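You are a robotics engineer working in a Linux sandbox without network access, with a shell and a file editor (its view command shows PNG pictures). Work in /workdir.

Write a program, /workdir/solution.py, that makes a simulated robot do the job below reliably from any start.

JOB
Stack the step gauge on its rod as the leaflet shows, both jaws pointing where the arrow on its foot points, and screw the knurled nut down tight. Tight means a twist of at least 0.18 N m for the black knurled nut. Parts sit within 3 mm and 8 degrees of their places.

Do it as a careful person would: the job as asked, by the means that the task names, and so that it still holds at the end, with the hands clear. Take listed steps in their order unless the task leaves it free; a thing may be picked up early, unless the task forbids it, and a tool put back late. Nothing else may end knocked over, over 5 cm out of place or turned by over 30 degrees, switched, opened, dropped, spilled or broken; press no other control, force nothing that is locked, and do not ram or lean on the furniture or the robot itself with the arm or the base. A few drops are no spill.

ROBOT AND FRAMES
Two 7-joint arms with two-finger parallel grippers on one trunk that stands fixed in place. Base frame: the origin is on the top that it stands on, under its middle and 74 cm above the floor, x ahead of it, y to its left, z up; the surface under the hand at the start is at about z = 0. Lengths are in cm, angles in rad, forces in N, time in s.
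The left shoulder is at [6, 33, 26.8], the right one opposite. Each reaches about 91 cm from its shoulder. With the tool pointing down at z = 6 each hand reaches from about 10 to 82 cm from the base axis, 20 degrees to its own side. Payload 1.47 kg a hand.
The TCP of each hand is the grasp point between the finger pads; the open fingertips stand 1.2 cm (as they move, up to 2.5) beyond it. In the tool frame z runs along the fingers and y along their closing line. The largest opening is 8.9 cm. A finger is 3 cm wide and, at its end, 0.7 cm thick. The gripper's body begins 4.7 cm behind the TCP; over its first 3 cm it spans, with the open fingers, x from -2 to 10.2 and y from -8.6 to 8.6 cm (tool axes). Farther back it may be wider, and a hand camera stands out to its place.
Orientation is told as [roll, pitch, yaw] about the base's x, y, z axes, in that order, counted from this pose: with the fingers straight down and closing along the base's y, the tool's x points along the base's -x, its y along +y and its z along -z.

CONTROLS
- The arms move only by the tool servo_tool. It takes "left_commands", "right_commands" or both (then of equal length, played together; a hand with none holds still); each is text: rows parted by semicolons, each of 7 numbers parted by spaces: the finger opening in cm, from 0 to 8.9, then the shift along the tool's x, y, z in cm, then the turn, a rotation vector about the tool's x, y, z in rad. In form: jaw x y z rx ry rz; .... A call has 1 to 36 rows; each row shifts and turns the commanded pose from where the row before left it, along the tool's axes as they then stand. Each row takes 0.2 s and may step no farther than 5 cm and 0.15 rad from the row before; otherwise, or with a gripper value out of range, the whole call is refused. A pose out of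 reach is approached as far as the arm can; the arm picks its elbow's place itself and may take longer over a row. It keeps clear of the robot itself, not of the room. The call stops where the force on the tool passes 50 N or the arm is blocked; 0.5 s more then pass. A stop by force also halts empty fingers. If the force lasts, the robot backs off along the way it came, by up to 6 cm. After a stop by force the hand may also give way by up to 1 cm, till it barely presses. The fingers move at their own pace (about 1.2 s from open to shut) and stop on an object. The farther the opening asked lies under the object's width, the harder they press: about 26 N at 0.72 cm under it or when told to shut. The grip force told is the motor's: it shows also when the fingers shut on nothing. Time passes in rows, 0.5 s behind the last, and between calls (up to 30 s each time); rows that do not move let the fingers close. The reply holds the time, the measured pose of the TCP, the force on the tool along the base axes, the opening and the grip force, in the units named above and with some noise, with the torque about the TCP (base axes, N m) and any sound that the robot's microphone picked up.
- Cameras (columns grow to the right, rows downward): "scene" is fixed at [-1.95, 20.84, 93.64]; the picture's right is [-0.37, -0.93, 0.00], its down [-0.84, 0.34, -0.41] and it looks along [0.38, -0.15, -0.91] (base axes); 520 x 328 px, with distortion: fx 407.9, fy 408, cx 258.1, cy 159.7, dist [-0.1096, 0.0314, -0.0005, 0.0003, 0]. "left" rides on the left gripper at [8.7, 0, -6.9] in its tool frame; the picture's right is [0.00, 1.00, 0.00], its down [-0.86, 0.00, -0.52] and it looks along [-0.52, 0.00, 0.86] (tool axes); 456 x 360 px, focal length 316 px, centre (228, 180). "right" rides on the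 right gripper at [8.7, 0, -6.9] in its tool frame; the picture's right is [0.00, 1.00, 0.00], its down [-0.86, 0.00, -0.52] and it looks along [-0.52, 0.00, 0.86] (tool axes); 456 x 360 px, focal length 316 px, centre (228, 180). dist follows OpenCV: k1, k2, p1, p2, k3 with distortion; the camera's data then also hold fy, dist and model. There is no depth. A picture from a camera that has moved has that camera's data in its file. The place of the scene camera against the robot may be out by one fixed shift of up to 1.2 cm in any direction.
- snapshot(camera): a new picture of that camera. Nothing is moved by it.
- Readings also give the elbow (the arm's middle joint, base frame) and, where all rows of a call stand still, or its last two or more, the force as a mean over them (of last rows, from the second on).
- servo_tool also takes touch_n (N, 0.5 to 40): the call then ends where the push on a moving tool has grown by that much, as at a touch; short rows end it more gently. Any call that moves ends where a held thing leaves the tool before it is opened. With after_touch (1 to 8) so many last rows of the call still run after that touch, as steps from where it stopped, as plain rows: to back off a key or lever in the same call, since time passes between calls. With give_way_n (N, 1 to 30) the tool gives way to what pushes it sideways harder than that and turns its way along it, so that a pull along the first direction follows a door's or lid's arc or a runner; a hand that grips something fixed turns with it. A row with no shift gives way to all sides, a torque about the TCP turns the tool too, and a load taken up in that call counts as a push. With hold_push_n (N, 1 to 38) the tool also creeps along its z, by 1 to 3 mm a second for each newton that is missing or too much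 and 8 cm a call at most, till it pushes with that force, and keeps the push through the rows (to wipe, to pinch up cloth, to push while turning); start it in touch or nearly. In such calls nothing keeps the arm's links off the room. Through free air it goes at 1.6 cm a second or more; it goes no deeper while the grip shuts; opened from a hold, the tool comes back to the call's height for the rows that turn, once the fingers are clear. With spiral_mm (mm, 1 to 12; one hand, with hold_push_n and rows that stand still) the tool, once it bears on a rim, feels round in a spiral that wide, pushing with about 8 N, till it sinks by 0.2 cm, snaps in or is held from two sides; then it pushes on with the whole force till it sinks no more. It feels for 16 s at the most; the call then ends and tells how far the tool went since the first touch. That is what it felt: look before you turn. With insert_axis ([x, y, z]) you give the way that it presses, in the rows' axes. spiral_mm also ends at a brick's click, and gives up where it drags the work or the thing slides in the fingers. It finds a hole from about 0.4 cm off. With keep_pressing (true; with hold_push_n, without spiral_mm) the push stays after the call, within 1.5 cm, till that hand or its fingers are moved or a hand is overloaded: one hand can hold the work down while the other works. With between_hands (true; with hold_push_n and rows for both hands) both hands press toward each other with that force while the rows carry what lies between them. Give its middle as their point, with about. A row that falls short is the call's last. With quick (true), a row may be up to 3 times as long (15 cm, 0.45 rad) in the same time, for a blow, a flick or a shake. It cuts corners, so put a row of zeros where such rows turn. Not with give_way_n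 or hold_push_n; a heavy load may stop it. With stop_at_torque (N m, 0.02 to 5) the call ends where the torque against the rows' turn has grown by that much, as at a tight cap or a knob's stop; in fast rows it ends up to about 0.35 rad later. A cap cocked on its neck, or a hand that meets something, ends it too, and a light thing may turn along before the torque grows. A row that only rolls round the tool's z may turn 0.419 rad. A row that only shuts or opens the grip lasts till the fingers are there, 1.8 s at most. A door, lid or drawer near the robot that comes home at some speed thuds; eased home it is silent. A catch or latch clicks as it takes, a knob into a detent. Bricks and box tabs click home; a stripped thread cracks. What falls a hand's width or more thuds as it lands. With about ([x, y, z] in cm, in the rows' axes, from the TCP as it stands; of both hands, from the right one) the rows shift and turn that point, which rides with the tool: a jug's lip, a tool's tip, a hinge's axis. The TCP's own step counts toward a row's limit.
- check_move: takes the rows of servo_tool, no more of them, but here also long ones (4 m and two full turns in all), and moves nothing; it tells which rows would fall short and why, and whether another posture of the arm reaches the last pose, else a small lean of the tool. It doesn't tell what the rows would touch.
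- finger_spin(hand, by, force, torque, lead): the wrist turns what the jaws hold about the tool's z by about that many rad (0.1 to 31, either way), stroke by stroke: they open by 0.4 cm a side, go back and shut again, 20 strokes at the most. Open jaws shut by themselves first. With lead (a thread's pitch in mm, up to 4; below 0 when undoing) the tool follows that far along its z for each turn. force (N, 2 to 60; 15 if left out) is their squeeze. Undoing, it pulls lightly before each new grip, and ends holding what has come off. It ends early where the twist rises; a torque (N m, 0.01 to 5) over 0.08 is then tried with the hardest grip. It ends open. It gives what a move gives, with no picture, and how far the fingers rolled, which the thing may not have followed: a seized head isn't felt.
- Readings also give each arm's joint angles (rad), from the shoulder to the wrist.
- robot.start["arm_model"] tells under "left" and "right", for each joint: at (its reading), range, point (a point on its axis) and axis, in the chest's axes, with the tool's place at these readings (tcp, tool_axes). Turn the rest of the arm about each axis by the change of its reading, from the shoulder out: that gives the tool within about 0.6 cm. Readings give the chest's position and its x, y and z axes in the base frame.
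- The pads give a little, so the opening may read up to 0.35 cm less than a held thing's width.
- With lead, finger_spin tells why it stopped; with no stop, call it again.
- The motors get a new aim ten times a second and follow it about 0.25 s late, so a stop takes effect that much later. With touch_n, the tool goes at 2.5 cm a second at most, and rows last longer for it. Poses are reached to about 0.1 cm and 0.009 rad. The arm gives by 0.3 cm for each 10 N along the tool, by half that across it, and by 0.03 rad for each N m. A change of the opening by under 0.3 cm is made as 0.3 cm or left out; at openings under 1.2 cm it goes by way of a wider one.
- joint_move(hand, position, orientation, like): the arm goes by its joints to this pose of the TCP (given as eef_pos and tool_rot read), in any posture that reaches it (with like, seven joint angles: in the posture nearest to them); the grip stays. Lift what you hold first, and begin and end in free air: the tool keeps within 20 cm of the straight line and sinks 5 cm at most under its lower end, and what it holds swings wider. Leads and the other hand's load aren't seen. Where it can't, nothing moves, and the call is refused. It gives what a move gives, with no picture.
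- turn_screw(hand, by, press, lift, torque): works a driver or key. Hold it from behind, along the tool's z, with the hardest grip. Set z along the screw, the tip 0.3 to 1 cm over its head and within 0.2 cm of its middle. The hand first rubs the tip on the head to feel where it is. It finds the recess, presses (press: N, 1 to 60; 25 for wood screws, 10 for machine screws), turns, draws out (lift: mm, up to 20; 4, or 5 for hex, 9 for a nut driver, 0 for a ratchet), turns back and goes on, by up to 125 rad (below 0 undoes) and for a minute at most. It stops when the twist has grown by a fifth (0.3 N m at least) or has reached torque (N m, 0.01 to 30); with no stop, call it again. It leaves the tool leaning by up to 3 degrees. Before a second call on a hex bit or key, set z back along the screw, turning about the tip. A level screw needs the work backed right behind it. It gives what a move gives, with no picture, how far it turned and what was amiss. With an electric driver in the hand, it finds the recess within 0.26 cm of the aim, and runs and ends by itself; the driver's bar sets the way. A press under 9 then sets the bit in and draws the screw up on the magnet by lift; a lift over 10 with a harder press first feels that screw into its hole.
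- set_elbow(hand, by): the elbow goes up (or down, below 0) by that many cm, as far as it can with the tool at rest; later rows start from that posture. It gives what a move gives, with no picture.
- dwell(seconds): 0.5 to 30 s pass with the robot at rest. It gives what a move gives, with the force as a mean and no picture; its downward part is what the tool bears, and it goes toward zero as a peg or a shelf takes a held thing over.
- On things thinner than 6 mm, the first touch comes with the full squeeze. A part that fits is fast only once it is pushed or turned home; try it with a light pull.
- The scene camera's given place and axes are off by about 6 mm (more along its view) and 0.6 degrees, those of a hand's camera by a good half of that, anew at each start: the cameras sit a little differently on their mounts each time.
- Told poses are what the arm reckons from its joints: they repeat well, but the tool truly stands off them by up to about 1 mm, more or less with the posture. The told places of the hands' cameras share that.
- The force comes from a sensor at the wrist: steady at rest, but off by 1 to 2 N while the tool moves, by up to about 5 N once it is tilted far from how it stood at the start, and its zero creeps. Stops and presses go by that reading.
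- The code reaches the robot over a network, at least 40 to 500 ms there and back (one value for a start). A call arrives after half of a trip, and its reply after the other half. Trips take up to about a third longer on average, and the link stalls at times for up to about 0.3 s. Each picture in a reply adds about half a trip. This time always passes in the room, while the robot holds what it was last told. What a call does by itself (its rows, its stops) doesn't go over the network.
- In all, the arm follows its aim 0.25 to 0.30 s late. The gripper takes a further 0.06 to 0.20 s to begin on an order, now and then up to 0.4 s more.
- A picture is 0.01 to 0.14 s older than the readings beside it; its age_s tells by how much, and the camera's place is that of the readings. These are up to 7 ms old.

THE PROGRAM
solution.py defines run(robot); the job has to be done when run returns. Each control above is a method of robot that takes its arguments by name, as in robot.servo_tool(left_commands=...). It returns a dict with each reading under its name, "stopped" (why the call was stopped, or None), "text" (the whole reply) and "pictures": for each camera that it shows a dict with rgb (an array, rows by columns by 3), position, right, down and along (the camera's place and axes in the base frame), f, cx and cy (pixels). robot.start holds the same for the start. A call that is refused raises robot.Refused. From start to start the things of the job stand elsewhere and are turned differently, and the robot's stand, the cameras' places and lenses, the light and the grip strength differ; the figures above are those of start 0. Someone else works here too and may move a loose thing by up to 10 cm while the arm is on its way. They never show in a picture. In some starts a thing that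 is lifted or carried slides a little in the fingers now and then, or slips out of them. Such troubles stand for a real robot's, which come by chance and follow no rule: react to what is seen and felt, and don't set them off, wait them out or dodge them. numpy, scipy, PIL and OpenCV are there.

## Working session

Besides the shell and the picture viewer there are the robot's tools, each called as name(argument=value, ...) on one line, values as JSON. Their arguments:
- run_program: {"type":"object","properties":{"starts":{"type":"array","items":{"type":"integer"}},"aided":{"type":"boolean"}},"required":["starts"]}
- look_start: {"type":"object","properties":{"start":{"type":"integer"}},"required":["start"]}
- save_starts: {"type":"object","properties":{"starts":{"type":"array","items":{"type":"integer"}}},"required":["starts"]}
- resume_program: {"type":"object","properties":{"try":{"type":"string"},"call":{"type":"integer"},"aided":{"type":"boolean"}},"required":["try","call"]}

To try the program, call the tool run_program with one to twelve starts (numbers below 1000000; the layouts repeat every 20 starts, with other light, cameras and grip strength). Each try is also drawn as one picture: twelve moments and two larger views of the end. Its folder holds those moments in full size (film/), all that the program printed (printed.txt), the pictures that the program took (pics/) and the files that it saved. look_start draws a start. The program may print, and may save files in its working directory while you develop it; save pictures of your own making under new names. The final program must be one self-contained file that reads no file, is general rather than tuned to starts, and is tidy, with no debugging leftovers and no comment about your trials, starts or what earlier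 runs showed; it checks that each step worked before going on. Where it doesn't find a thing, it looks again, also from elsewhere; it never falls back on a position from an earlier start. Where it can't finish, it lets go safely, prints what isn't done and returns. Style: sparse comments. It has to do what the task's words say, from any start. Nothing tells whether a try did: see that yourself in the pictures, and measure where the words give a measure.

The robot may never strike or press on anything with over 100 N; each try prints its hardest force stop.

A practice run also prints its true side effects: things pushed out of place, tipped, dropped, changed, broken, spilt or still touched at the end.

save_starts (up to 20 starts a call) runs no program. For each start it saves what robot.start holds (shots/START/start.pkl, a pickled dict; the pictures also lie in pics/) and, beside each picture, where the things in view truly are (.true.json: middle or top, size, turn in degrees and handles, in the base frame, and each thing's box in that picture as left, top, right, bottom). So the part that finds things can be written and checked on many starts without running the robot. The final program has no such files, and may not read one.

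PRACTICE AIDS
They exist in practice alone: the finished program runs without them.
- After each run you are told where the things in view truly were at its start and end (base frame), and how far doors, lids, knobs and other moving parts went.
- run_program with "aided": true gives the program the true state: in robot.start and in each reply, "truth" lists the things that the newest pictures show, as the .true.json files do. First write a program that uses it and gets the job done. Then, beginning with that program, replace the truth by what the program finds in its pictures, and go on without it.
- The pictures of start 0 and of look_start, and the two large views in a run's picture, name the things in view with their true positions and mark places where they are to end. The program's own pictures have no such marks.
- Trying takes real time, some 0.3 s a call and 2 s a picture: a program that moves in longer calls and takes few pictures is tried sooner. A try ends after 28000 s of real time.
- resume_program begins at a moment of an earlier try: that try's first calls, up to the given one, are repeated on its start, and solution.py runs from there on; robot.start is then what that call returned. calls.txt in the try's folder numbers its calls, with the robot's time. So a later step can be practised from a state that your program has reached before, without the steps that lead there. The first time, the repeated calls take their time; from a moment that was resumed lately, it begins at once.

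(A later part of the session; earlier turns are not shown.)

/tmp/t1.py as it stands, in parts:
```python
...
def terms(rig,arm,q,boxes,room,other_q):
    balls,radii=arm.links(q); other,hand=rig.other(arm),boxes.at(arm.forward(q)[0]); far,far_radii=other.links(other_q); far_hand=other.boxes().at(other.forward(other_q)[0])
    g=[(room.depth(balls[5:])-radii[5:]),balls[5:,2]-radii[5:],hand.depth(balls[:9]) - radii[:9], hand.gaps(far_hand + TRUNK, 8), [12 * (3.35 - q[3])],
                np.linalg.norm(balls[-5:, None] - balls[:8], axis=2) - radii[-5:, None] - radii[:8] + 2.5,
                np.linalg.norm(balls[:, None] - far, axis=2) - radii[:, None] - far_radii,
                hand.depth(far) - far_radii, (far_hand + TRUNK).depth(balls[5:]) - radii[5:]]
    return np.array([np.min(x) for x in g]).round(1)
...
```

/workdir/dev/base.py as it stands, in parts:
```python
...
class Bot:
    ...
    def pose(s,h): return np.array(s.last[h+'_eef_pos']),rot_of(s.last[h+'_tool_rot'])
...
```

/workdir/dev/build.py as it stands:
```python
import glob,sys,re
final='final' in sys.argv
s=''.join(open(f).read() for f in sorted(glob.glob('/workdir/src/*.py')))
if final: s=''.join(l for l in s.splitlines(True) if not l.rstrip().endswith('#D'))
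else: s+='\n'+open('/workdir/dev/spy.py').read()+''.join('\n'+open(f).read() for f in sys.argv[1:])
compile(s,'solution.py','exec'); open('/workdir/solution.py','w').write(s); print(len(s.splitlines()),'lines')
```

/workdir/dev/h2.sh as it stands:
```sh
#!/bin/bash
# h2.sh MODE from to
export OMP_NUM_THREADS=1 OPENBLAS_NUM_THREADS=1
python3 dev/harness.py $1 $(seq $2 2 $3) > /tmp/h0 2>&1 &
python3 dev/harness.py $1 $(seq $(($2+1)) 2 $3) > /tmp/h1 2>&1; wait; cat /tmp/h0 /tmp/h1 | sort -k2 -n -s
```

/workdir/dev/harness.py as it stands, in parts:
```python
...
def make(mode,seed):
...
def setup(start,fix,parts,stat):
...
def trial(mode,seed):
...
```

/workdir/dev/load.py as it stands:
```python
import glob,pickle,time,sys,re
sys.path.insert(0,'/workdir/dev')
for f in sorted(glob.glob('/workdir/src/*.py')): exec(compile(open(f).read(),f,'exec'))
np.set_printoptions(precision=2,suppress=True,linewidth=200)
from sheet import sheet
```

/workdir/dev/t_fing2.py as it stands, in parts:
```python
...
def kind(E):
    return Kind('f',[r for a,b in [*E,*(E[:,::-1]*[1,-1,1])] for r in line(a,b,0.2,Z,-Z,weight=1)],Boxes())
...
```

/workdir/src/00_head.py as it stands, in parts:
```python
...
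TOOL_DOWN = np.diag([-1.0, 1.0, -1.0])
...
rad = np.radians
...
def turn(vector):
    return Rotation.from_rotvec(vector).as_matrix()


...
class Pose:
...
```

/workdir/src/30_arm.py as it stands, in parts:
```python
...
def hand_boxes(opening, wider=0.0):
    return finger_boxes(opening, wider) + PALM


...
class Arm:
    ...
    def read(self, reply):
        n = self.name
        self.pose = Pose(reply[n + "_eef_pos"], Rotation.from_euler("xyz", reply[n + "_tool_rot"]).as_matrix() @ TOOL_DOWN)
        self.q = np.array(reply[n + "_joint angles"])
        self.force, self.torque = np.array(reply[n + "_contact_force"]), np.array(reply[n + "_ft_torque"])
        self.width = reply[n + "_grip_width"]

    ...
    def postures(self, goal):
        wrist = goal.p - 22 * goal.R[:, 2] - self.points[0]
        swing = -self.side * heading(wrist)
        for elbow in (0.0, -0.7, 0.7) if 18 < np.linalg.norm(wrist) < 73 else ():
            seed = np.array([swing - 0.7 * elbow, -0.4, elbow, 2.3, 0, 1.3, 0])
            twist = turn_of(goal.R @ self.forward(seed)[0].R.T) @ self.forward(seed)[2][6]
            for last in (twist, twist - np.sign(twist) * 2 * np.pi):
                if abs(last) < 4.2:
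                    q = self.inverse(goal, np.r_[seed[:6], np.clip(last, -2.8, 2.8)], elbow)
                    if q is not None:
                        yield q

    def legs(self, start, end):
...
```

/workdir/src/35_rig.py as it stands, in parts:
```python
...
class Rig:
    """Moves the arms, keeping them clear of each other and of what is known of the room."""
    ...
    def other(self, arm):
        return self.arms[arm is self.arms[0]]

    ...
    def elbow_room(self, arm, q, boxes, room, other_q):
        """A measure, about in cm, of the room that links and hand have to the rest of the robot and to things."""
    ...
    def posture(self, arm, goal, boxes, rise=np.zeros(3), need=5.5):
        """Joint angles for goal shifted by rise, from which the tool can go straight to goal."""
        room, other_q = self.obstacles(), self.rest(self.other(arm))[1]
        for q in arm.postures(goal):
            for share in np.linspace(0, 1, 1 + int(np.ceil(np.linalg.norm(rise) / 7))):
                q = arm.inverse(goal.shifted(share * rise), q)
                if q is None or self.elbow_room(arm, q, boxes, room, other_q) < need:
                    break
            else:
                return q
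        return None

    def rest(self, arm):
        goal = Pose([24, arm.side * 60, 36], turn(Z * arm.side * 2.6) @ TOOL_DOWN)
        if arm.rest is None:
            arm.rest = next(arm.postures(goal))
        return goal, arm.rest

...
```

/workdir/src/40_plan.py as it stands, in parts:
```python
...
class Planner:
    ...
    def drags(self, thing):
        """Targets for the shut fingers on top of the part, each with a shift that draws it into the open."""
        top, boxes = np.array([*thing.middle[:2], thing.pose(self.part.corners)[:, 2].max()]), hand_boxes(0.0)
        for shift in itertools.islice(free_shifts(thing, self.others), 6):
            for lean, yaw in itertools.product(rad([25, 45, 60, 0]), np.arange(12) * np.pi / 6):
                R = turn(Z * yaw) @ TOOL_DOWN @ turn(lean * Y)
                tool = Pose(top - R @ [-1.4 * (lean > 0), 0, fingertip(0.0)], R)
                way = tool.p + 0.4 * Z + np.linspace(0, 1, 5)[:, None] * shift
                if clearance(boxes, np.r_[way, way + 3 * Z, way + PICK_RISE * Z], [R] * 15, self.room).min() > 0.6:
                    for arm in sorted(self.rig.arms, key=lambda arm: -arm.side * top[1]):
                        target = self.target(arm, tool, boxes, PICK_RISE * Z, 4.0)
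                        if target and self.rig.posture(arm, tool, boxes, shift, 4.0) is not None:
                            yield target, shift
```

```bash
cd /workdir; export OMP_NUM_THREADS=1 OPENBLAS_NUM_THREADS=1; cat > /tmp/t10.py <<'E'
import sys; sys.argv=['x']
exec(open('/workdir/dev/harness.py').read())
Q=[]
tr=Rig.travel
def travel(s,arm,goal,q):
    tr(s,arm,goal,q); Q.append((q,goal.p,arm.name,sys._getframe(1).f_code.co_name))
Rig.travel=travel
for s in (0,1,2,3,4,5,6,7): job=trial('given',s)
a=job.rig.arms[0]; print(a.low,a.high)
q=np.array([x[0] for x in Q]); print(np.percentile(q,[0,1,5,50,95,99,100],axis=0))
for x in Q:
    if abs(x[0][2])>1.3 or x[0][5]<-.3 or abs(x[0][4])>1.6: print(*x)
E
python3 /tmp/t10.py | cut -c1-200 | tail -50
```

```text
given 0 6s {'way': 1878, 'jumps': 115, 'carry': 346, 't follow': 2} |30L60. ![short run_down [-0.9, 0.6, 2.2, 2.6, 1.9, -1.0, 1.7] [  0.     0.   -12.95]] |jawR-0. |20L20. |10L-0. |jawR0 L0 |jawR0. |1
given 1 13s {'way': 2065, 'jumps': 138, 'carry': 327, 't follow': 2} |30R20. |jawR-0. |20L60. |10L0. |jawR-0. |15L30. |colR14 L60 |colR-0. |nutR40 L40 |nutR-10 L60 |nutR0. ok
given 2 8s {'way': 2068, 'jumps': 129, 'carry': 423, 't follow': 2} |30L20. |jawR0. |20L60. |10L49. |jawR0. |15L-0. |colR0. |nutR30 L30 |nutR-10 L60 |nutR0. ok
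given 3 6s {'way': 1935, 'jumps': 112, 'carry': 255, 't follow': 1} |30R60. |jawR-0. |20L20. |10L10. |jawR49 L0 |jawR-0. |15L0. |colL0. |nutR0. ok
given 4 9s {'way': 2127, 'jumps': 131, 'carry': 415, 't follow': 2} |30L-30 L60 |30L20. |jawR-0. |20L19. |10L0. |jawR4. |15L30. |colR-0 L60 |colR-0. |nutR0. ok
given 5 7s {'way': 1929, 'jumps': 120, 'carry': 345, 't follow': 1} |30L20. |jawL-0. |20L20. |10L0. |jawR-0. |15L-0. |colR10 L60 |colR-0. |nutR0. ok
given 6 8s {'way': 1953, 'jumps': 118, 'carry': 309, 't follow': 2} |30L20. |jawR0. |20L60. |10L10. |jawR-10. |15L-0. |colR0. |nutR8. ok
given 7 16s {'way': 2180, 'jumps': 136, 'carry': 527, 't follow': 3} |30L20. |jawR20 L20 |jawR-0. |20L20. |10L30 L-30 |10L0. |jawR0 L30 |jawR-0. |15L30. |colR-0. |nutR0. ok
[-3.05 -2.02 -3.05 -0.05 -3.05 -1.66 -3.05] [3.05 2.06 3.05 3.16 3.05 3.11 3.05]
[[-0.99 -1.51 -2.01  1.18 -1.64 -1.3  -2.86]
 [-0.77 -1.06 -1.29  1.63 -0.78  0.54 -2.79]
 [-0.25 -0.87 -0.67  1.83 -0.57  0.64 -2.62]
 [ 0.66 -0.31 -0.    2.55  0.02  1.   -0.81]
 [ 1.28  0.29  0.3   2.95  0.41  1.62  2.64]
 [ 1.77  0.71  0.96  2.97  0.91  1.95  2.81]
 [ 2.09  1.17  2.19  3.04  1.95  2.22  2.86]]
[-0.89  0.65  2.19  2.57  1.95 -1.03  1.65] [32.76 10.89 20.17] left carry
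[ 0.45  1.17 -1.55  2.64  1.09  2.22  2.82] [24.07 39.74  8.79] left pick
[-0.06  0.51  0.26  2.96 -0.27 -1.3  -0.23] [43.28 17.45  9.29] left pick
[ 1.95  0.37 -2.01  2.71  0.68  0.51  2.69] [ 42.28 -38.77   9.12] right pick
[ 1.3   0.51 -0.15  2.02 -1.64  0.78  2.43] [41.12 15.81  8.99] right pick
[-0.56  0.77  1.72  2.04 -0.67  1.67 -2.83] [32.33  5.95 20.18] left carry
[ 1.16  0.61 -1.32  2.49  0.32  1.62  2.66] [20.36 36.33  9.59] left pick
[ 1.84  0.54 -1.39  2.16  0.64  1.01  2.67] [45.51 -8.75 12.92] right look
[ 1.5   0.24 -1.41  2.44  0.38  0.7   2.85] [ 46.69 -29.86   8.7 ] right pick
[-0.57  0.46  1.86  2.23 -0.49  1.11 -2.79] [22.6   6.27 19.8 ] right carry
```

```bash
cd /workdir; python3 - <<'E'
p='src/30_arm.py'; s=open(p).read()
s=s.replace('''                    if q is not None:
                        yield q
''','''                    if q is not None and abs(q[2]) < 1.45:
                        yield q
''')
open(p,'w').write(s)
E
dev/h2.sh given 0 17 | grep -v '\. ok$' | cut -c1-330;  dev/h2.sh given 0 17 | grep '!\|U' | cut -c1-330
```

```text
given 0 5s {'way': 1878, 'jumps': 115, 'carry': 346, 't follow': 2} |30L60. ![short run_down [-0.9, 0.6, 2.2, 2.6, 1.9, -1.0, 1.7] [  0.     0.   -12.95]] |jawR-0. |20L20. |10L-0. |jawR0 L0 |jawR0. |15L-0. |colR0. |nutR0. ok
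```

```bash
cd /workdir; dev/h2.sh drop 0 35 > /tmp/drop.txt; grep -c 'ok$' /tmp/drop.txt; grep '!\|U\|FAIL\|DRAG\|Error' /tmp/drop.txt | cut -c1-480; awk '{print $3}' /tmp/drop.txt | sort -n | tail -3
```

```text
35
drop 14 61s {'way': 2869, 'jumps': 176, 'carry': 489, 't follow': 5, 'troubles': 1} |30L-0 L0 |30L20. |jawL-0. |20L-0. DRAGr45 |10R-20 L-20 |10R0 ![short close_on [1.5, 0.2, -1.8, 2.6, 0.3, 0.7, 2.8] [ 0.  0. -6.]] ![short] |10R-0. |jawL0. |15R60 L-20 |15R-0. |colL0. |nutR60. ok
drop 20 12s {'way': 1970, 'jumps': 131, 'carry': 416, 't follow': 2} |30L60. ![short run_down [1.7, -0.8, -1.0, 2.8, -1.0, 0.5, -2.7] [  0.     0.   -12.95]] |jawL0. |20R60. |10L-0. |jawL10 L10 |jawL0. |15L-0. |colR0. |nutR-10 L60 |nutR-0. ok
drop 23 9s {'way': 2122, 'jumps': 144, 'carry': 630, 't follow': 2} |30R20. |jawL60 L-10 |jawL-0. |20L20. |10R-0. |jawL60 L-10 ![short lay [1.7, 0.3, -2.0, 2.7, 0.5, 0.4, 2.8] [ 0.    0.   -5.04]] |jawL0. |15R60. |colR-10 L60 |colR0. |nutL-10 L60 |nutL0. ok
drop 27 45s {'way': 2007, 'jumps': 146, 'carry': 487, 't follow': 3} |30R-30 L60 |30R20. |jawR-0. |20R20. |10L-0 L60 |10L0. DRAGl45 |jawL10 L10 |jawL0. |15L30. |colL60 L0 |colL0. |nutL-0. ok
drop 32 73s {'way': 1542, 'jumps': 101, 'carry': 176, 't follow': 2, 'troubles': 2} |30L20. |jawR-0. |20R-20 L50 |20R20. |10R10. ![no grip on the jaw was found] ![no grip on the jaw was found] FAIL stuck [(array([ 19.5, -30.5,   2.3]), 0)]
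45s
61s
73s
```

```bash
cd /workdir; export OMP_NUM_THREADS=1 OPENBLAS_NUM_THREADS=1; python3 - <<'E'
p='src/35_rig.py'; s=open(p).read()
s=s.replace("if q is None or self.elbow_room(arm, q, boxes, room, other_q) < need:","if q is None or abs(q[2]) > 1.45 or self.elbow_room(arm, q, boxes, room, other_q) < need:")
open(p,'w').write(s)
p='src/30_arm.py'; s=open(p).read()
s=s.replace("if q is not None and abs(q[2]) < 1.45:","if q is not None:")
open(p,'w').write(s)
E
cat > /tmp/t11.py <<'E'
import sys; sys.argv=['x']
exec(open('/tmp/t1.py').read())
start,fix,parts=make('drop',32); job=setup(start,fix,parts,collections.Counter()); sc,rig=job.scene,job.rig
sc.foot,sc.fixtures,sc.loose=fix[0],fix,parts
print([(t.kind.name,t.pose.p.round(1)) for t in fix+parts])
spot=np.array([19.5,-30.5,3]); room=rig.obstacles()
print('room table hand-col hand-trunk q4 wrist-col arm-arm hand-far arm-trunk')
for arm in rig.arms:
  for lean in (0,30,60):
    for yaw in range(0,360,45):
        goal=Pose(spot,turn(Z*rad(yaw))@TOOL_DOWN@turn(rad(lean)*Y))
        T=[(terms(rig,arm,q,hand_boxes(2.4,1.5),room,rig.rest(rig.other(arm))[1]),q) for q in arm.postures(goal)]
        if T:
            t,q=max(T,key=lambda t:t[0].min())
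            if t.min()>-1: print(arm.name[0],lean,yaw,t,q)
E
python3 /tmp/t11.py
```

```text
[('foot', array([ 24.9, -11.5,   0. ])), ('board', array([23.7,  6.3,  0. ])), ('board', array([ 24.5, -30. ,   0. ])), ('leaflet', array([ 38.8, -10.9,   0. ])), ('bench behind the leaflet', array([ 48.5, -10.4,   0. ])), ('jaw', array([ 19.5, -30.5,   2.3])), ('jaw', array([23.7,  7.2,  2.3])), ('collar', array([ 25.7, -25.1,   2.3])), ('10 mm carbide block', array([ 21.8, -24.3,   2.3])), ('20 mm ceramic block', array([ 28.5, -28. ,   3. ])), ('15 mm steel block', array([ 21.5, -36.6,   2.6])), ('30 mm steel block', array([28.3,  4.7,  3.3])), ('nut', array([27.4, -1.7,  3.2]))]
room table hand-col hand-trunk q4 wrist-col arm-arm hand-far arm-trunk
l 0 45 [12.  16.2 40.5  8.  23.6 37.8  1.4 -0.2  2.8] [ 1.36  0.84 -0.    1.38  0.    0.92 -0.99]
l 0 90 [12.  16.2 41.9  8.  23.7 37.8  1.4  1.   2.8] [ 1.36  0.84 -0.    1.38  0.    0.92 -0.21]
l 0 135 [12.  16.2 40.8  8.  23.7 37.8  1.4  1.1  2.8] [ 1.36  0.84 -0.    1.38  0.    0.92  0.58]
l 0 180 [12.  16.2 41.2  8.  23.7 37.8  1.4  1.2  2.8] [ 1.36  0.84 -0.    1.38  0.    0.92  1.36]
l 0 225 [11.9 16.2 40.3  8.  23.9 37.4  2.4  1.5  9.7] [ 0.98  0.93  0.55  1.36 -0.52  1.    2.42]
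l 0 270 [11.  16.2 39.5  8.  24.4 37.3  2.4  1.  14.9] [ 0.74  1.15  1.01  1.32 -0.98  1.2  -2.89]
l 0 315 [11.9 16.2 40.8  8.  23.6 37.7  1.6  1.1  3.5] [ 1.32  0.84  0.06  1.38 -0.05  0.92 -2.54]
l 30 0 [ 9.6 13.8 39.9  8.  27.3 39.5 10.   1.6  8.1] [ 1.14  1.04  0.11  1.08  0.41  1.26 -2.11]
l 30 45 [ 3.9 13.8 41.2  8.  20.2 34.2  9.1  1.8  8. ] [ 1.1   0.75  0.19  1.67  0.64  0.59 -1.64]
l 30 90 [ 2.9 13.8 40.7  8.  16.9 31.4  6.5  1.5  5.5] [ 1.17  0.68  0.21  1.94  0.18  0.02 -0.45]
l 30 135 [ 8.  13.8 40.3  8.  19.1 32.6  0.2 -0.1  7.5] [ 1.03  0.74  0.43  1.76 -1.27  0.55  1.59]
l 60 45 [-0.5  7.2 39.2  8.  20.2 33.6 15.8  3.8  2.7] [ 1.42  0.87 -0.41  1.67  1.69  1.19 -2.37]
r 30 0 [ 9.6 13.8  1.6  8.   5.   9.6 47.3 52.5 22.7] [ 1.18 -0.53 -1.26  2.93 -0.53  1.04 -2.62]
r 30 45 [ 7.8 13.8  1.8  8.   4.3  8.9 36.7 48.3 17.7] [-0.03 -0.29  0.53  2.99 -0.03  0.9   2.82]
r 30 315 [10.8 13.8  3.3  8.   3.5  6.6 42.2 52.9 22.7] [ 0.12 -0.35 -0.39  3.06  0.19  0.86 -2.73]
r 60 0 [ 1.2  7.2  4.5  8.   9.8 20.4 47.3 52.9 22.7] [-0.87  0.53  0.87  2.53 -0.26  1.36 -2.77]
r 60 45 [ 3.5  7.2  3.8  8.   9.6 19.2 44.7 46.3 22.7] [-0.54  0.59  0.99  2.55 -0.58  1.49 -2.82]
r 60 270 [ 7.2  7.2  0.9  8.   6.4 10.  34.1 55.1 17. ] [ 0.75  1.13 -1.32  2.82  1.21  2.03  2.69]
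r 60 315 [ 6.4  7.2  3.8  8.   8.1 17.2 47.  54.6 22.7] [-1.15  0.35  0.7   2.68  0.15  1.19 -2.85]
```

```bash
cd /workdir; export OMP_NUM_THREADS=1 OPENBLAS_NUM_THREADS=1; sed -i 's/PICK_RISE \* Z, 4.0)/PICK_RISE * Z, 2.0)/; s/boxes, shift, 4.0)/boxes, shift, 2.0)/' src/40_plan.py; dev/h2.sh given 0 17 > /tmp/given.txt; grep -c 'ok$' /tmp/given.txt;  grep '!\|U\|FAIL\|DRAG\|Error' /tmp/given.txt | cut -c1-480; for s in 14 20 23 32; do python3 dev/harness.py drop $s | cut -c1-400; done; python3 dev/build.py; cp -r src dev/src_017
```

```text
18
drop 14 68s {'way': 2366, 'jumps': 147, 'carry': 456, 't follow': 3} |30L-0 L0 |30L20. |jawL-0. |20L-0. DRAGr60 |10R-20 L-20 |10R-0. |jawL0. |15R50 L-20 |15R-0. |colL0. |nutR60. ok
drop 20 11s {'way': 1913, 'jumps': 128, 'carry': 397, 't follow': 2} |30L60. ![short run_down [1.7, -0.8, -1.0, 2.8, -1.0, 0.5, -2.7] [  0.     0.   -12.95]] |jawL0. |20R60. |10L-0. |jawL10 L10 |jawL0. |15L-0. |colR0. |nutR-10 L60 |nutR-0. ok
drop 23 10s {'way': 2036, 'jumps': 139, 'carry': 595, 't follow': 2} |30R20. |jawL60 L-10 |jawL-0. |20L30. |10R-0. |jawL60 L-10 |jawL-0. |15R60. |colR-10 L60 |colR0. |nutL-10 L60 |nutL0. ok
drop 32 47s {'way': 2128, 'jumps': 143, 'carry': 443, 't follow': 3} |30L20. |jawR-0. |20R-20 L50 |20R20. |10R10. DRAGr45 |jawR20 L20 |jawR-0. |15R-30. |colR10. |nutL-10 L60 |nutL-0. ok
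1921 lines
```

run_program(starts=[205,226,227,228,209,210,211,212,214,215,217,218], aided=true)

```text
start 205: the program ran to its end; ended at 1001 s after 575 calls; force stops 0; side effects: none; picture: runs/017_start205/film.png
truly, at the start (base frame, cm): step gauge foot middle [26.1, 4.4, 7.3], turned 124.0 degrees; tall steel stacking block middle [27.1, 26.3, 3.3], turned -26.0 degrees; measuring jaw middle [34.2, -26.6, 2.3], turned 70.0 degrees; white ceramic stacking block middle [25.8, 31.3, 2.8], turned 155.0 degrees; grey carbide stacking block middle [33.8, 28.1, 2.3], turned -8.0 degrees; measuring jaw middle [28.7, -11.5, 2.3], turned 146.0 degrees; short steel stacking block middle [39.4, 32.5, 2.6], turned 31.0 degrees; blue thrust collar middle [24.7, -22.3, 1.1], turned 86.0 degrees; black knurled nut middle [40.9, -25.1, 2.6], turned -57.0 degrees; beige step gauge board middle [35.1, -18.7, 0.9], turned -102.0 degrees; grey step gauge board middle [32.2, 26.6, 0.9], turned -84.0 degrees; step gauge leaflet middle [59.2, 7.9, 13.3], turned -94.0 degrees
truly, at the end (base frame, cm): step gauge foot middle [26.1, 4.4, 7.3], turned 124.0 degrees; tall steel stacking block middle [26.1, 4.4, 3.7], turned 34.0 degrees; measuring jaw middle [27.2, 2.8, 9.7], turned 124.0 degrees; white ceramic stacking block middle [26.0, 4.3, 7.2], turned -146.0 degrees; grey carbide stacking block middle [26.1, 4.4, 8.7], turned 34.0 degrees; measuring jaw middle [27.2, 2.7, 5.7], turned 124.0 degrees; short steel stacking block middle [26.1, 4.4, 10.9], turned 34.0 degrees; blue thrust collar middle [26.0, 4.4, 12.2], turned 98.0 degrees; black knurled nut middle [26.1, 4.4, 13.5], turned 106.0 degrees; yellow polishing cloth middle [10.0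, -68.3, 1.9], its own corners [[4.5, -68.5, 0.1], [10.0, -76.5, 0.1], [15.1, -76.2, 0.5], [8.9, -54.4, 0.1]], 27% lying open

start 226: the program ran to its end; ended at 895 s after 533 calls; force stops 0; side effects: none; picture: runs/017_start226/film.png
truly, at the start (base frame, cm): step gauge foot middle [31.6, 7.2, 7.3], turned 25.0 degrees; tall steel stacking block middle [30.9, 23.0, 3.3], turned -165.0 degrees; measuring jaw middle [38.1, -8.1, 2.3], turned 148.0 degrees; white ceramic stacking block middle [18.7, 36.2, 1.2], turned 99.0 degrees; grey carbide stacking block middle [29.5, 28.8, 2.3], turned -23.0 degrees; measuring jaw middle [47.0, -7.8, 0.5], turned -94.0 degrees; short steel stacking block middle [36.6, 28.9, 2.6], turned 72.0 degrees; blue thrust collar middle [43.9, -17.8, 2.3], turned -83.0 degrees; black knurled nut middle [28.4, -20.0, 2.6], turned 75.0 degrees; step gauge leaflet middle [51.7, 19.3, 13.3], turned -93.0 degrees; grey step gauge board middle [29.3, 30.3, 0.9], turned -86.0 degrees; beige step gauge board middle [36.0, -11.9, 0.9], turned -90.0 degrees
truly, at the end (base frame, cm): step gauge foot middle [31.6, 7.2, 7.3], turned 25.0 degrees; tall steel stacking block middle [31.6, 7.2, 3.7], turned 115.0 degrees; measuring jaw middle [29.8, 6.4, 5.7], turned 25.0 degrees; white ceramic stacking block middle [31.6, 7.2, 7.2], turned -155.0 degrees; grey carbide stacking block middle [31.6, 7.2, 8.7], turned 114.0 degrees; measuring jaw middle [29.8, 6.4, 9.7], turned 24.0 degrees; short steel stacking block middle [31.6, 7.2, 10.9], turned 25.0 degrees; blue thrust collar middle [31.6, 7.2, 12.2], turned 68.0 degrees; black knurled nut middle [31.6, 7.2, 13.5], turned 75.0 degrees; yellow polishing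 cloth middle [10.0, -63.3, 1.9], its own corners [[4.5, -63.5, 0.1], [10.0, -71.5, 0.1], [15.1, -71.2, 0.5], [8.9, -49.4, 0.1]], 27% lying open

start 227: the program ran to its end; ended at 1266 s after 604 calls; force stops 0; side effects: none; picture: runs/017_start227/film.png
truly, at the start (base frame, cm): step gauge foot middle [21.2, 2.8, 7.3], turned -111.0 degrees; tall steel stacking block middle [29.0, 29.5, 3.3], turned -167.0 degrees; measuring jaw middle [36.4, -22.5, 1.5], turned 110.0 degrees; white ceramic stacking block middle [20.4, 29.7, 2.8], turned -51.0 degrees; grey carbide stacking block middle [27.0, 16.0, 1.2], turned -111.0 degrees; measuring jaw middle [24.2, -24.4, 0.5], turned -175.0 degrees; short steel stacking block middle [38.4, 27.6, 0.8], turned 113.0 degrees; blue thrust collar middle [27.0, -13.8, 2.3], turned 116.0 degrees; black knurled nut middle [32.7, -11.3, 2.6], turned -101.0 degrees; step gauge leaflet middle [50.1, 10.2, 13.3], turned -89.0 degrees; grey step gauge board middle [27.4, 25.1, 0.9], turned -87.0 degrees; beige step gauge board middle [26.8, -15.0, 0.9], turned -86.0 degrees
truly, at the end (base frame, cm): step gauge foot middle [21.2, 2.8, 7.3], turned -111.0 degrees; tall steel stacking block middle [21.3, 2.8, 3.7], turned 70.0 degrees; measuring jaw middle [22.0, 4.7, 9.7], turned -111.0 degrees; white ceramic stacking block middle [21.2, 2.8, 7.2], turned 159.0 degrees; grey carbide stacking block middle [21.2, 2.9, 8.7], turned -21.0 degrees; measuring jaw middle [21.9, 4.7, 5.7], turned -110.0 degrees; short steel stacking block middle [21.2, 2.9, 10.9], turned 69.0 degrees; blue thrust collar middle [21.3, 2.8, 12.2], turned 83.0 degrees; black knurled nut middle [21.2, 2.8, 13.5], turned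 -51.0 degrees; yellow polishing cloth middle [5.0, -68.3, 1.9], its own corners [[-0.5, -68.5, 0.1], [5.0, -76.5, 0.1], [10.1, -76.2, 0.5], [3.9, -54.4, 0.1]], 27% lying open

start 228: the program ran to its end; ended at 1198 s after 666 calls; force stops 0; side effects: none; picture: runs/017_start228/film.png
truly, at the start (base frame, cm): step gauge foot middle [29.4, 2.1, 7.3], turned -132.0 degrees; tall steel stacking block middle [29.7, 28.2, 3.3], turned 13.0 degrees; measuring jaw middle [30.3, -24.1, 2.3], turned -144.0 degrees; white ceramic stacking block middle [21.3, 18.3, 1.9], turned -120.0 degrees; grey carbide stacking block middle [32.0, 34.4, 2.3], turned -57.0 degrees; measuring jaw middle [19.7, -19.1, 1.9], turned 173.0 degrees; short steel stacking block middle [39.6, 23.6, 1.2], turned 62.0 degrees; blue thrust collar middle [29.3, -14.2, 2.3], turned 33.0 degrees; black knurled nut middle [19.0, -25.3, 1.3], turned 87.0 degrees; step gauge leaflet middle [52.1, -3.9, 13.3], turned -97.0 degrees; beige step gauge board middle [28.8, -17.9, 0.9], turned -94.0 degrees; grey step gauge board middle [29.0, 26.7, 0.9], turned -77.0 degrees
truly, at the end (base frame, cm): step gauge foot middle [29.4, 2.1, 7.3], turned -132.0 degrees; tall steel stacking block middle [29.4, 2.1, 3.7], turned 138.0 degrees; measuring jaw middle [30.7, 3.5, 5.7], turned -133.0 degrees; white ceramic stacking block middle [29.4, 2.1, 7.2], turned 48.0 degrees; grey carbide stacking block middle [29.4, 2.1, 8.7], turned -42.0 degrees; measuring jaw middle [30.7, 3.5, 9.7], turned -133.0 degrees; short steel stacking block middle [29.4, 2.1, 10.9], turned -133.0 degrees; blue thrust collar middle [29.4, 2.1, 12.2], turned 178.0 degrees; black knurled nut middle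 [29.4, 2.1, 13.5], turned -76.0 degrees; yellow polishing cloth middle [5.0, -68.3, 1.9], its own corners [[-0.5, -68.5, 0.1], [5.0, -76.5, 0.1], [10.1, -76.2, 0.5], [3.9, -54.4, 0.1]], 27% lying open

start 209: the program ran to its end; ended at 1169 s after 642 calls; force stops 0; side effects: none; picture: runs/017_start209/film.png
truly, at the start (base frame, cm): step gauge foot middle [30.3, 9.1, 7.3], turned -97.0 degrees; tall steel stacking block middle [39.8, 30.2, 1.2], turned 7.0 degrees; measuring jaw middle [40.2, -16.3, 2.3], turned 74.0 degrees; white ceramic stacking block middle [26.5, 20.6, 2.8], turned 35.0 degrees; grey carbide stacking block middle [33.1, 26.4, 2.3], turned -66.0 degrees; measuring jaw middle [35.9, -9.1, 2.3], turned -87.0 degrees; short steel stacking block middle [35.6, 19.1, 2.6], turned 143.0 degrees; blue thrust collar middle [24.4, -10.5, 1.1], turned 79.0 degrees; black knurled nut middle [28.2, -1.4, 1.4], turned 167.0 degrees; step gauge leaflet middle [56.3, 5.8, 13.3], turned -95.0 degrees; beige step gauge board middle [32.8, -12.1, 0.9], turned -98.0 degrees; grey step gauge board middle [30.0, 26.6, 0.9], turned -86.0 degrees
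truly, at the end (base frame, cm): step gauge foot middle [30.3, 9.1, 7.3], turned -97.0 degrees; tall steel stacking block middle [30.3, 9.1, 3.7], turned 83.0 degrees; measuring jaw middle [30.5, 11.0, 5.7], turned -97.0 degrees; white ceramic stacking block middle [30.3, 9.0, 7.2], turned -97.0 degrees; grey carbide stacking block middle [30.2, 9.1, 8.7], turned -7.0 degrees; measuring jaw middle [30.5, 11.0, 9.7], turned -97.0 degrees; short steel stacking block middle [30.3, 9.0, 10.9], turned 83.0 degrees; blue thrust collar middle [30.3, 9.1, 12.2], turned -44.0 degrees; black knurled nut middle [30.3, 9.1, 13.5], turned -79.0 degrees; yellow polishing cloth middle [10.0, -63.3, 1.9], its own corners [[4.5, -63.5, 0.1], [10.0, -71.5, 0.1], [15.1, -71.2, 0.5], [8.9, -49.4, 0.1]], 27% lying open

start 210: the program ran to its end; ended at 1132 s after 675 calls; force stops 0; side effects: none; picture: runs/017_start210/film.png
truly, at the start (base frame, cm): step gauge foot middle [35.0, 9.8, 7.3], turned -162.0 degrees; tall steel stacking block middle [33.2, 32.6, 3.3], turned -30.0 degrees; measuring jaw middle [41.8, -14.2, 1.8], turned 116.0 degrees; white ceramic stacking block middle [24.0, 39.0, 1.2], turned -18.0 degrees; grey carbide stacking block middle [20.5, 29.6, 1.2], turned -96.0 degrees; measuring jaw middle [31.1, -7.8, 2.3], turned -162.0 degrees; short steel stacking block middle [40.1, 32.9, 1.2], turned 16.0 degrees; blue thrust collar middle [29.9, -21.1, 2.3], turned -73.0 degrees; black knurled nut middle [22.8, -19.9, 1.4], turned 159.0 degrees; step gauge leaflet middle [56.8, 1.9, 13.3], turned -93.0 degrees; beige step gauge board middle [32.3, -13.9, 0.9], turned -111.0 degrees; grey step gauge board middle [29.0, 27.6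, 0.9], turned -97.0 degrees
truly, at the end (base frame, cm): step gauge foot middle [35.0, 9.8, 7.3], turned -162.0 degrees; tall steel stacking block middle [35.0, 9.8, 3.7], turned 18.0 degrees; measuring jaw middle [36.9, 10.4, 9.7], turned -162.0 degrees; white ceramic stacking block middle [35.0, 9.7, 7.2], turned -162.0 degrees; grey carbide stacking block middle [35.0, 9.8, 8.7], turned -162.0 degrees; measuring jaw middle [36.9, 10.3, 5.7], turned -163.0 degrees; short steel stacking block middle [35.0, 9.8, 10.9], turned -72.0 degrees; blue thrust collar middle [35.0, 9.7, 12.2], turned 80.0 degrees; black knurled nut middle [35.0, 9.8, 13.5], turned 103.0 degrees; yellow polishing cloth middle [10.1, -63.3, 1.9], its own corners [[4.5, -63.5, 0.1], [10.0, -71.5, 0.1], [15.1, -71.2, 0.5], [9.0, -49.4, 0.1]], 27% lying open

start 211: the program ran to its end; ended at 1167 s after 674 calls; force stops 0; side effects: none; picture: runs/017_start211/film.png
truly, at the start (base frame, cm): step gauge foot middle [25.3, 2.9, 7.3], turned -105.0 degrees; tall steel stacking block middle [17.3, 30.3, 1.2], turned 100.0 degrees; measuring jaw middle [31.7, -14.4, 2.3], turned 12.0 degrees; white ceramic stacking block middle [33.7, 37.6, 1.2], turned -8.0 degrees; grey carbide stacking block middle [33.6, 30.2, 2.3], turned 38.0 degrees; measuring jaw middle [21.6, -18.9, 2.3], turned -179.0 degrees; short steel stacking block middle [23.7, 25.0, 2.5], turned 108.0 degrees; blue thrust collar middle [31.9, -21.4, 2.3], turned 106.0 degrees; black knurled nut middle [22.3, -28.9, 1.2], turned 171.0 degrees; step gauge leaflet middle [52.9, 2.1, 13.3], turned -92.0 degrees; beige step gauge board middle [29.3, -18.5, 0.9], turned -80.0 degrees; grey step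 gauge board middle [29.6, 26.2, 0.9], turned -79.0 degrees
truly, at the end (base frame, cm): step gauge foot middle [25.3, 2.9, 7.3], turned -105.0 degrees; tall steel stacking block middle [25.3, 2.9, 3.7], turned 74.0 degrees; measuring jaw middle [25.8, 4.8, 9.7], turned -106.0 degrees; white ceramic stacking block middle [25.3, 2.9, 7.2], turned 165.0 degrees; grey carbide stacking block middle [25.3, 2.9, 8.7], turned 75.0 degrees; measuring jaw middle [25.8, 4.8, 5.7], turned -104.0 degrees; short steel stacking block middle [25.2, 2.9, 10.9], turned -105.0 degrees; blue thrust collar middle [25.2, 2.9, 12.2], turned 146.0 degrees; black knurled nut middle [25.3, 2.9, 13.5], turned 163.0 degrees; yellow polishing cloth middle [5.0, -68.3, 1.9], its own corners [[-0.5, -68.5, 0.1], [5.0, -76.5, 0.1], [10.1, -76.2, 0.5], [3.9, -54.4, 0.1]], 27% lying open

start 212: the program ran to its end; ended at 935 s after 530 calls; force stops 0; side effects: none; picture: runs/017_start212/film.png
truly, at the start (base frame, cm): step gauge foot middle [27.1, -7.1, 7.3], turned 173.0 degrees; tall steel stacking block middle [19.5, 15.8, 3.3], turned 166.0 degrees; measuring jaw middle [32.7, -17.1, 2.3], turned -124.0 degrees; white ceramic stacking block middle [30.6, 4.5, 1.0], turned -177.0 degrees; grey carbide stacking block middle [34.9, 9.0, 1.3], turned 21.0 degrees; measuring jaw middle [24.9, -24.6, 2.3], turned -107.0 degrees; short steel stacking block middle [35.0, 19.6, 1.2], turned 116.0 degrees; blue thrust collar middle [31.2, -33.6, 1.1], turned -171.0 degrees; black knurled nut middle [35.6, -23.1, 2.6], turned 42.0 degrees; step gauge leaflet middle [53.8, -16.6, 13.3], turned -91.0 degrees; grey step gauge board middle [25.6, 16.8, 0.9], turned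 -82.0 degrees; beige step gauge board middle [31.5, -24.8, 0.9], turned -80.0 degrees
truly, at the end (base frame, cm): step gauge foot middle [27.1, -7.1, 7.3], turned 173.0 degrees; tall steel stacking block middle [27.0, -7.2, 3.7], turned -96.0 degrees; measuring jaw middle [29.0, -7.4, 9.7], turned 174.0 degrees; white ceramic stacking block middle [27.1, -7.1, 7.2], turned -6.0 degrees; grey carbide stacking block middle [27.1, -7.1, 8.7], turned -7.0 degrees; measuring jaw middle [29.0, -7.3, 5.7], turned 174.0 degrees; short steel stacking block middle [27.1, -7.2, 10.9], turned -6.0 degrees; blue thrust collar middle [27.1, -7.1, 12.2], turned -29.0 degrees; black knurled nut middle [27.1, -7.1, 13.5], turned -165.0 degrees; yellow polishing cloth middle [5.0, -78.3, 1.9], its own corners [[-0.5, -78.5, 0.1], [5.0, -86.5, 0.1], [10.1, -86.2, 0.5], [3.9, -64.4, 0.1]], 27% lying open

start 214: the program ran to its end; ended at 1478 s after 845 calls; force stops 0; side effects: none; picture: runs/017_start214/film.png
truly, at the start (base frame, cm): step gauge foot middle [23.6, -12.5, 7.3], turned 6.0 degrees; tall steel stacking block middle [29.0, 12.1, 3.3], turned -43.0 degrees; measuring jaw middle [31.7, -24.3, 2.1], turned 14.0 degrees; white ceramic stacking block middle [20.6, -4.0, 1.2], turned -26.0 degrees; grey carbide stacking block middle [23.5, 7.5, 2.3], turned -167.0 degrees; measuring jaw middle [19.3, -26.2, 2.3], turned -15.0 degrees; short steel stacking block middle [15.2, 0.0, 1.2], turned 168.0 degrees; blue thrust collar middle [22.7, -35.8, 2.3], turned 19.0 degrees; black knurled nut middle [18.4, -37.0, 2.6], turned -65.0 degrees; step gauge leaflet middle [47.9, -10.6, 13.3], turned -87.0 degrees; grey step gauge board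 middle [23.8, 6.4, 0.9], turned -120.0 degrees; beige step gauge board middle [24.5, -29.9, 0.9], turned -74.0 degrees; sample carton middle [82.0, -54.0, 15.5], turned 0.0 degrees
truly, at the end (base frame, cm): step gauge foot middle [23.6, -12.5, 7.3], turned 6.0 degrees; measuring jaw middle [21.7, -12.7, 9.7], turned 5.0 degrees; measuring jaw middle [21.7, -12.7, 5.7], turned 6.0 degrees; short steel stacking block middle [23.6, -12.5, 10.9], turned -174.0 degrees; blue thrust collar middle [23.6, -12.5, 12.2], turned -43.0 degrees; black knurled nut middle [23.6, -12.5, 13.5], turned -116.0 degrees

start 215: the program ran to its end; ended at 1015 s after 561 calls; force stops 0; side effects: none; picture: runs/017_start215/film.png
truly, at the start (base frame, cm): step gauge foot middle [30.1, -0.2, 7.3], turned -90.0 degrees; tall steel stacking block middle [41.8, 24.9, 1.2], turned -146.0 degrees; measuring jaw middle [40.1, -22.0, 2.3], turned -48.0 degrees; white ceramic stacking block middle [23.3, 22.9, 2.8], turned -113.0 degrees; grey carbide stacking block middle [37.9, 11.5, 1.2], turned -143.0 degrees; measuring jaw middle [32.3, -14.2, 2.3], turned -150.0 degrees; short steel stacking block middle [32.9, 21.2, 2.6], turned -55.0 degrees; blue thrust collar middle [39.2, -27.9, 2.3], turned -136.0 degrees; black knurled nut middle [28.1, -31.2, 0.8], turned 112.0 degrees; step gauge leaflet middle [59.4, 0.3, 13.3], turned -89.0 degrees; beige step gauge board middle [35.3, -23.9, 0.9], turned -113.0 degrees; grey step gauge board middle [31.4, 19.4, 0.9], turned -68.0 degrees
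truly, at the end (base frame, cm): step gauge foot middle [30.1, -0.2, 7.3], turned -90.0 degrees; tall steel stacking block middle [30.1, -0.3, 3.7], turned 180.0 degrees; measuring jaw middle [30.1, 1.7, 9.7], turned -90.0 degrees; white ceramic stacking block middle [30.0, -0.3, 7.2], turned 90.0 degrees; grey carbide stacking block middle [30.0, -0.2, 8.7], turned 0.0 degrees; measuring jaw middle [30.1, 1.7, 5.7], turned -89.0 degrees; short steel stacking block middle [30.1, -0.3, 10.9], turned 90.0 degrees; blue thrust collar middle [30.1, -0.3, 12.2], turned -62.0 degrees; black knurled nut middle [30.1, -0.2, 13.5], turned 85.0 degrees; yellow polishing cloth middle [10.0, -73.3, 1.9], its own corners [[4.5, -73.5, 0.1], [10.0, -81.5, 0.1], [15.1, -81.2, 0.5], [8.9, -59.4, 0.1]], 27% lying open

start 217: the program ran to its end; ended at 1726 s after 946 calls; force stops 0; side effects: none; picture: runs/017_start217/film.png
truly, at the start (base frame, cm): step gauge foot middle [34.7, 1.3, 7.3], turned 7.0 degrees; tall steel stacking block middle [30.9, 17.4, 3.3], turned -152.0 degrees; measuring jaw middle [41.1, -12.6, 2.3], turned -30.0 degrees; white ceramic stacking block middle [38.0, 28.3, 1.2], turned -59.0 degrees; grey carbide stacking block middle [24.3, 15.0, 2.3], turned -70.0 degrees; measuring jaw middle [29.0, -11.8, 2.3], turned 135.0 degrees; short steel stacking block middle [27.0, 30.9, 1.2], turned 8.0 degrees; blue thrust collar middle [30.7, -25.7, 2.3], turned 87.0 degrees; black knurled nut middle [24.4, -19.5, 1.4], turned 86.0 degrees; step gauge leaflet middle [57.7, 9.3, 13.3], turned -92.0 degrees; grey step gauge board middle [29.2, 21.6, 0.9], turned -66.0 degrees; beige step gauge board middle [34.3, -18.3, 0.9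], turned -96.0 degrees
truly, at the end (base frame, cm): step gauge foot middle [34.7, 1.3, 7.3], turned 7.0 degrees; tall steel stacking block middle [34.7, 1.3, 3.7], turned -173.0 degrees; measuring jaw middle [32.7, 1.0, 9.7], turned 7.0 degrees; white ceramic stacking block middle [34.7, 1.2, 7.2], turned -173.0 degrees; grey carbide stacking block middle [34.7, 1.3, 8.7], turned -83.0 degrees; measuring jaw middle [32.7, 1.0, 5.7], turned 7.0 degrees; short steel stacking block middle [34.7, 1.3, 10.9], turned 7.0 degrees; blue thrust collar middle [34.7, 1.3, 12.2], turned 34.0 degrees; black knurled nut middle [34.7, 1.3, 13.5], turned -117.0 degrees; yellow polishing cloth middle [10.0, -68.3, 1.9], its own corners [[4.5, -68.5, 0.1], [10.0, -76.5, 0.1], [15.1, -76.2, 0.5], [8.9, -54.4, 0.1]], 27% lying open

start 218: the program ran to its end; ended at 1051 s after 587 calls; force stops 0; side effects: none; picture: runs/017_start218/film.png
truly, at the start (base frame, cm): step gauge foot middle [29.2, 10.0, 7.3], turned -88.0 degrees; tall steel stacking block middle [36.9, 18.5, 1.2], turned 173.0 degrees; measuring jaw middle [40.1, -12.1, 2.3], turned -109.0 degrees; white ceramic stacking block middle [27.5, 18.9, 1.2], turned 172.0 degrees; grey carbide stacking block middle [43.6, 27.0, 1.2], turned 68.0 degrees; measuring jaw middle [32.6, -4.2, 2.3], turned -122.0 degrees; short steel stacking block middle [35.8, 39.8, 1.2], turned -24.0 degrees; blue thrust collar middle [37.2, -24.8, 0.5], turned 139.0 degrees; black knurled nut middle [33.6, -19.6, 2.6], turned -108.0 degrees; beige step gauge board middle [35.0, -13.0, 0.9], turned -109.0 degrees; step gauge leaflet middle [58.3, 11.3, 13.3], turned -92.0 degrees
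truly, at the end (base frame, cm): step gauge foot middle [29.2, 10.0, 7.3], turned -88.0 degrees; tall steel stacking block middle [29.2, 10.0, 3.7], turned -178.0 degrees; measuring jaw middle [29.2, 12.0, 9.7], turned -88.0 degrees; white ceramic stacking block middle [29.2, 10.0, 7.2], turned -89.0 degrees; grey carbide stacking block middle [29.2, 10.0, 8.7], turned 92.0 degrees; measuring jaw middle [29.2, 12.0, 5.7], turned -89.0 degrees; short steel stacking block middle [29.2, 10.0, 10.9], turned 2.0 degrees; blue thrust collar middle [29.2, 10.0, 12.2], turned 120.0 degrees; black knurled nut middle [29.2, 10.0, 13.5], turned 45.0 degrees; yellow polishing cloth middle [10.0, -63.3, 1.9], its own corners [[4.5, -63.5, 0.1], [10.0, -71.5, 0.1], [15.1, -71.2, 0.5], [8.9, -49.4, 0.1]], 27% lying open
```

```bash
cd /workdir; python3 dev/sm.py 017; cat runs/017*/printed.txt | sort | uniq -c | sort -rn | head; grep -h "^sits" runs/017_start214/log.txt | tail -8
```

```text
205 SURVEY R | 30L20. | jawL0 !#115[fingers missed jaw] SURVEY | jawR0. | 20L20. | 10L0. | jawR0. | 15L0. | collarR10 L60 | collarR0. | nutR0. END 8 152.823156146
209 SURVEY | 30L-30 SLID#53 L50 | 30L20 M SLID#83 s ok | jawR0 !#131[jaw has slipped out] SURVEY | jawR0. | 20L20. | 10L10. | jawR0. | 15L0. | collarL0 L60 | collarR0. | nutR0 L0 SLID#527 | nutR-10 L60 | nutR0. END 8 122.951033518
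210 SURVEY | 30L20. | jawR0. | 20L60. | 10L60 L0 R SLID#248 | 10L0. | jawR15 L-10 SLID#322 | jawR0 M SLID#344 s ok | 15L50 !#398[fingers missed 15 mm steel block] SURVEY | 15L-20 L60 SLID#459 | 15L0. | collarR0 M SLID#537 s ok | nutR-30 L-30 | nutR60. END 8 126.370137748
211 SURVEY | 30L60 M R s ok | jawL0. | 20L60 !#185[20 mm ceramic block is not where it was] SURVEY | 20L60 M SLID#249 s ok | 10L10. | jawR0 !#348[jaw has slipped out] SURVEY | jawR60 L-10 | jawR0. | 15L30 M R s ok | collarR0. | nutR0. END 8 159.251855963
212 SURVEY R | 30L20. | jawL0. | 20L20 SLID#173 M SLID#176 s ok | 10L48 SLID#224. | jawR0. | 15L60. | collarR0 SLID#391 L60 | collarR0 M SLID#418 s ok | nutR0. END 8 85.379482384
214 SURVEY | 30L20 M SLID#58 s ok | jawR-20 SLID#112 L-20 | jawR0. | 20L50 L-20 | 20L20 SLID#224. | 10L0. | jawL20 L-10 | jawL0. | 15R60 M R SLID#434 SLID#436 s (0.68 0.25) !#528[15 mm steel block stops 0.7 cm off its seat] L-20 | 15L0. | collarR20 M SLID#615 SLID#617 !#617[collar has slid in fingers] L10 SLID#624 DRAG#638 !#649[collar is not where it was] SURVEY | collarL0 M sx3 (-0.01 0.29) | nutR-20. END 8 155.079835668
215 SURVEY | 30L-30 L60 | 30L20. | jawR0. | 20L20. | 10L50 L-20 | 10L0. | jawR0. | 15L0. | collarR0. | nutR30 M SLID#493 s ok END 8 98.431156199
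217 SURVEY | 30L20. | jawR0. | 20L-30 L50 | 20L17 SLID#187 M SLID#193 !#193[20 mm ceramic block has slid in fingers] L10 | 20R23. | 10L0. | jawR0. | 15L50 L-30 !#392[15 mm steel block has slipped out] SURVEYx3 | 15L0 M sx3 (0.00 0.28) | collarR0 M SLID#631 !#631[collar has slid in fingers] L0 | collarR0 SLID#664 L0 | collarR0 SLID#692 L0 | collarR0 SLID#720 L0 | collarR0 SLID#748 L0 | collarL7. R | nutL-10 L60 SLID#835 R | nutR20 M R SLID#876 s ok END 8 211.322496392
218 SURVEY | 30L50 SLID#56 L40 | 30L60. | jawR0. | 20L-10 L60 | 20R20 SLID#228 M SLID#231 s ok | 10L10 L60 | 10L0. | jawR0. | 15L60. | collarR0. | nutR0. END 8 106.573464512
226 SURVEY | 30L30. | jawR0 L0 | jawR0. | 20L60 M R s ok | 10L10 M SLID#257 s ok | jawR0. | 15L0. | collarR0. | nutR-8. END 8 88.796875193
227 SURVEY | 30L20. | jawR-10 L-10 | jawR0. | 20L20. | 10L30 L-30 | 10L0. | jawR0 !#317[fingers missed jaw] SURVEY | jawR0. | 15L0. | collarR0. | nutR0. END 8 110.89939707
228 SURVEY | 30L20 M SLID#58 s ok | jawR0 !#103[jaw is not where it was] SURVEY | jawR0. | 20L2 M SLID#221 SLID#223 s ok | 10L-10. | jawR35 L50 | jawR0 M SLID#350 s ok | 15R60 !#413[15 mm steel block has slipped out] SURVEY | 15R60. | collarR0. | nutR27 L60 | nutR0. END 8 143.747704577
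sits 30 mm steel block 0.13 0.3 share 0.71 [ 0.07 -0.02  0.11]
sits jaw 0.14 0.9 share 0.67 [ 0.1  -0.07  0.07]
sits 20 mm ceramic block 0.13 1.0 share 0.91 [ 0.1  -0.05  0.07]
sits 10 mm carbide block 0.07 0.2 share 0.82 [ 0.07 -0.01 -0.02]
sits jaw 0.13 1.5 share 0.77 [ 0.12 -0.06  0.02]
sits 15 mm steel block 0.06 0.1 share 0.73 [ 0.05  0.03 -0.01]
sits collar 0.09 0.0 share 0.79 [ 0.03 -0.03  0.08]
sits nut 0.07 0.0 share 0.82 [ 0.05 -0.04  0.02]
```

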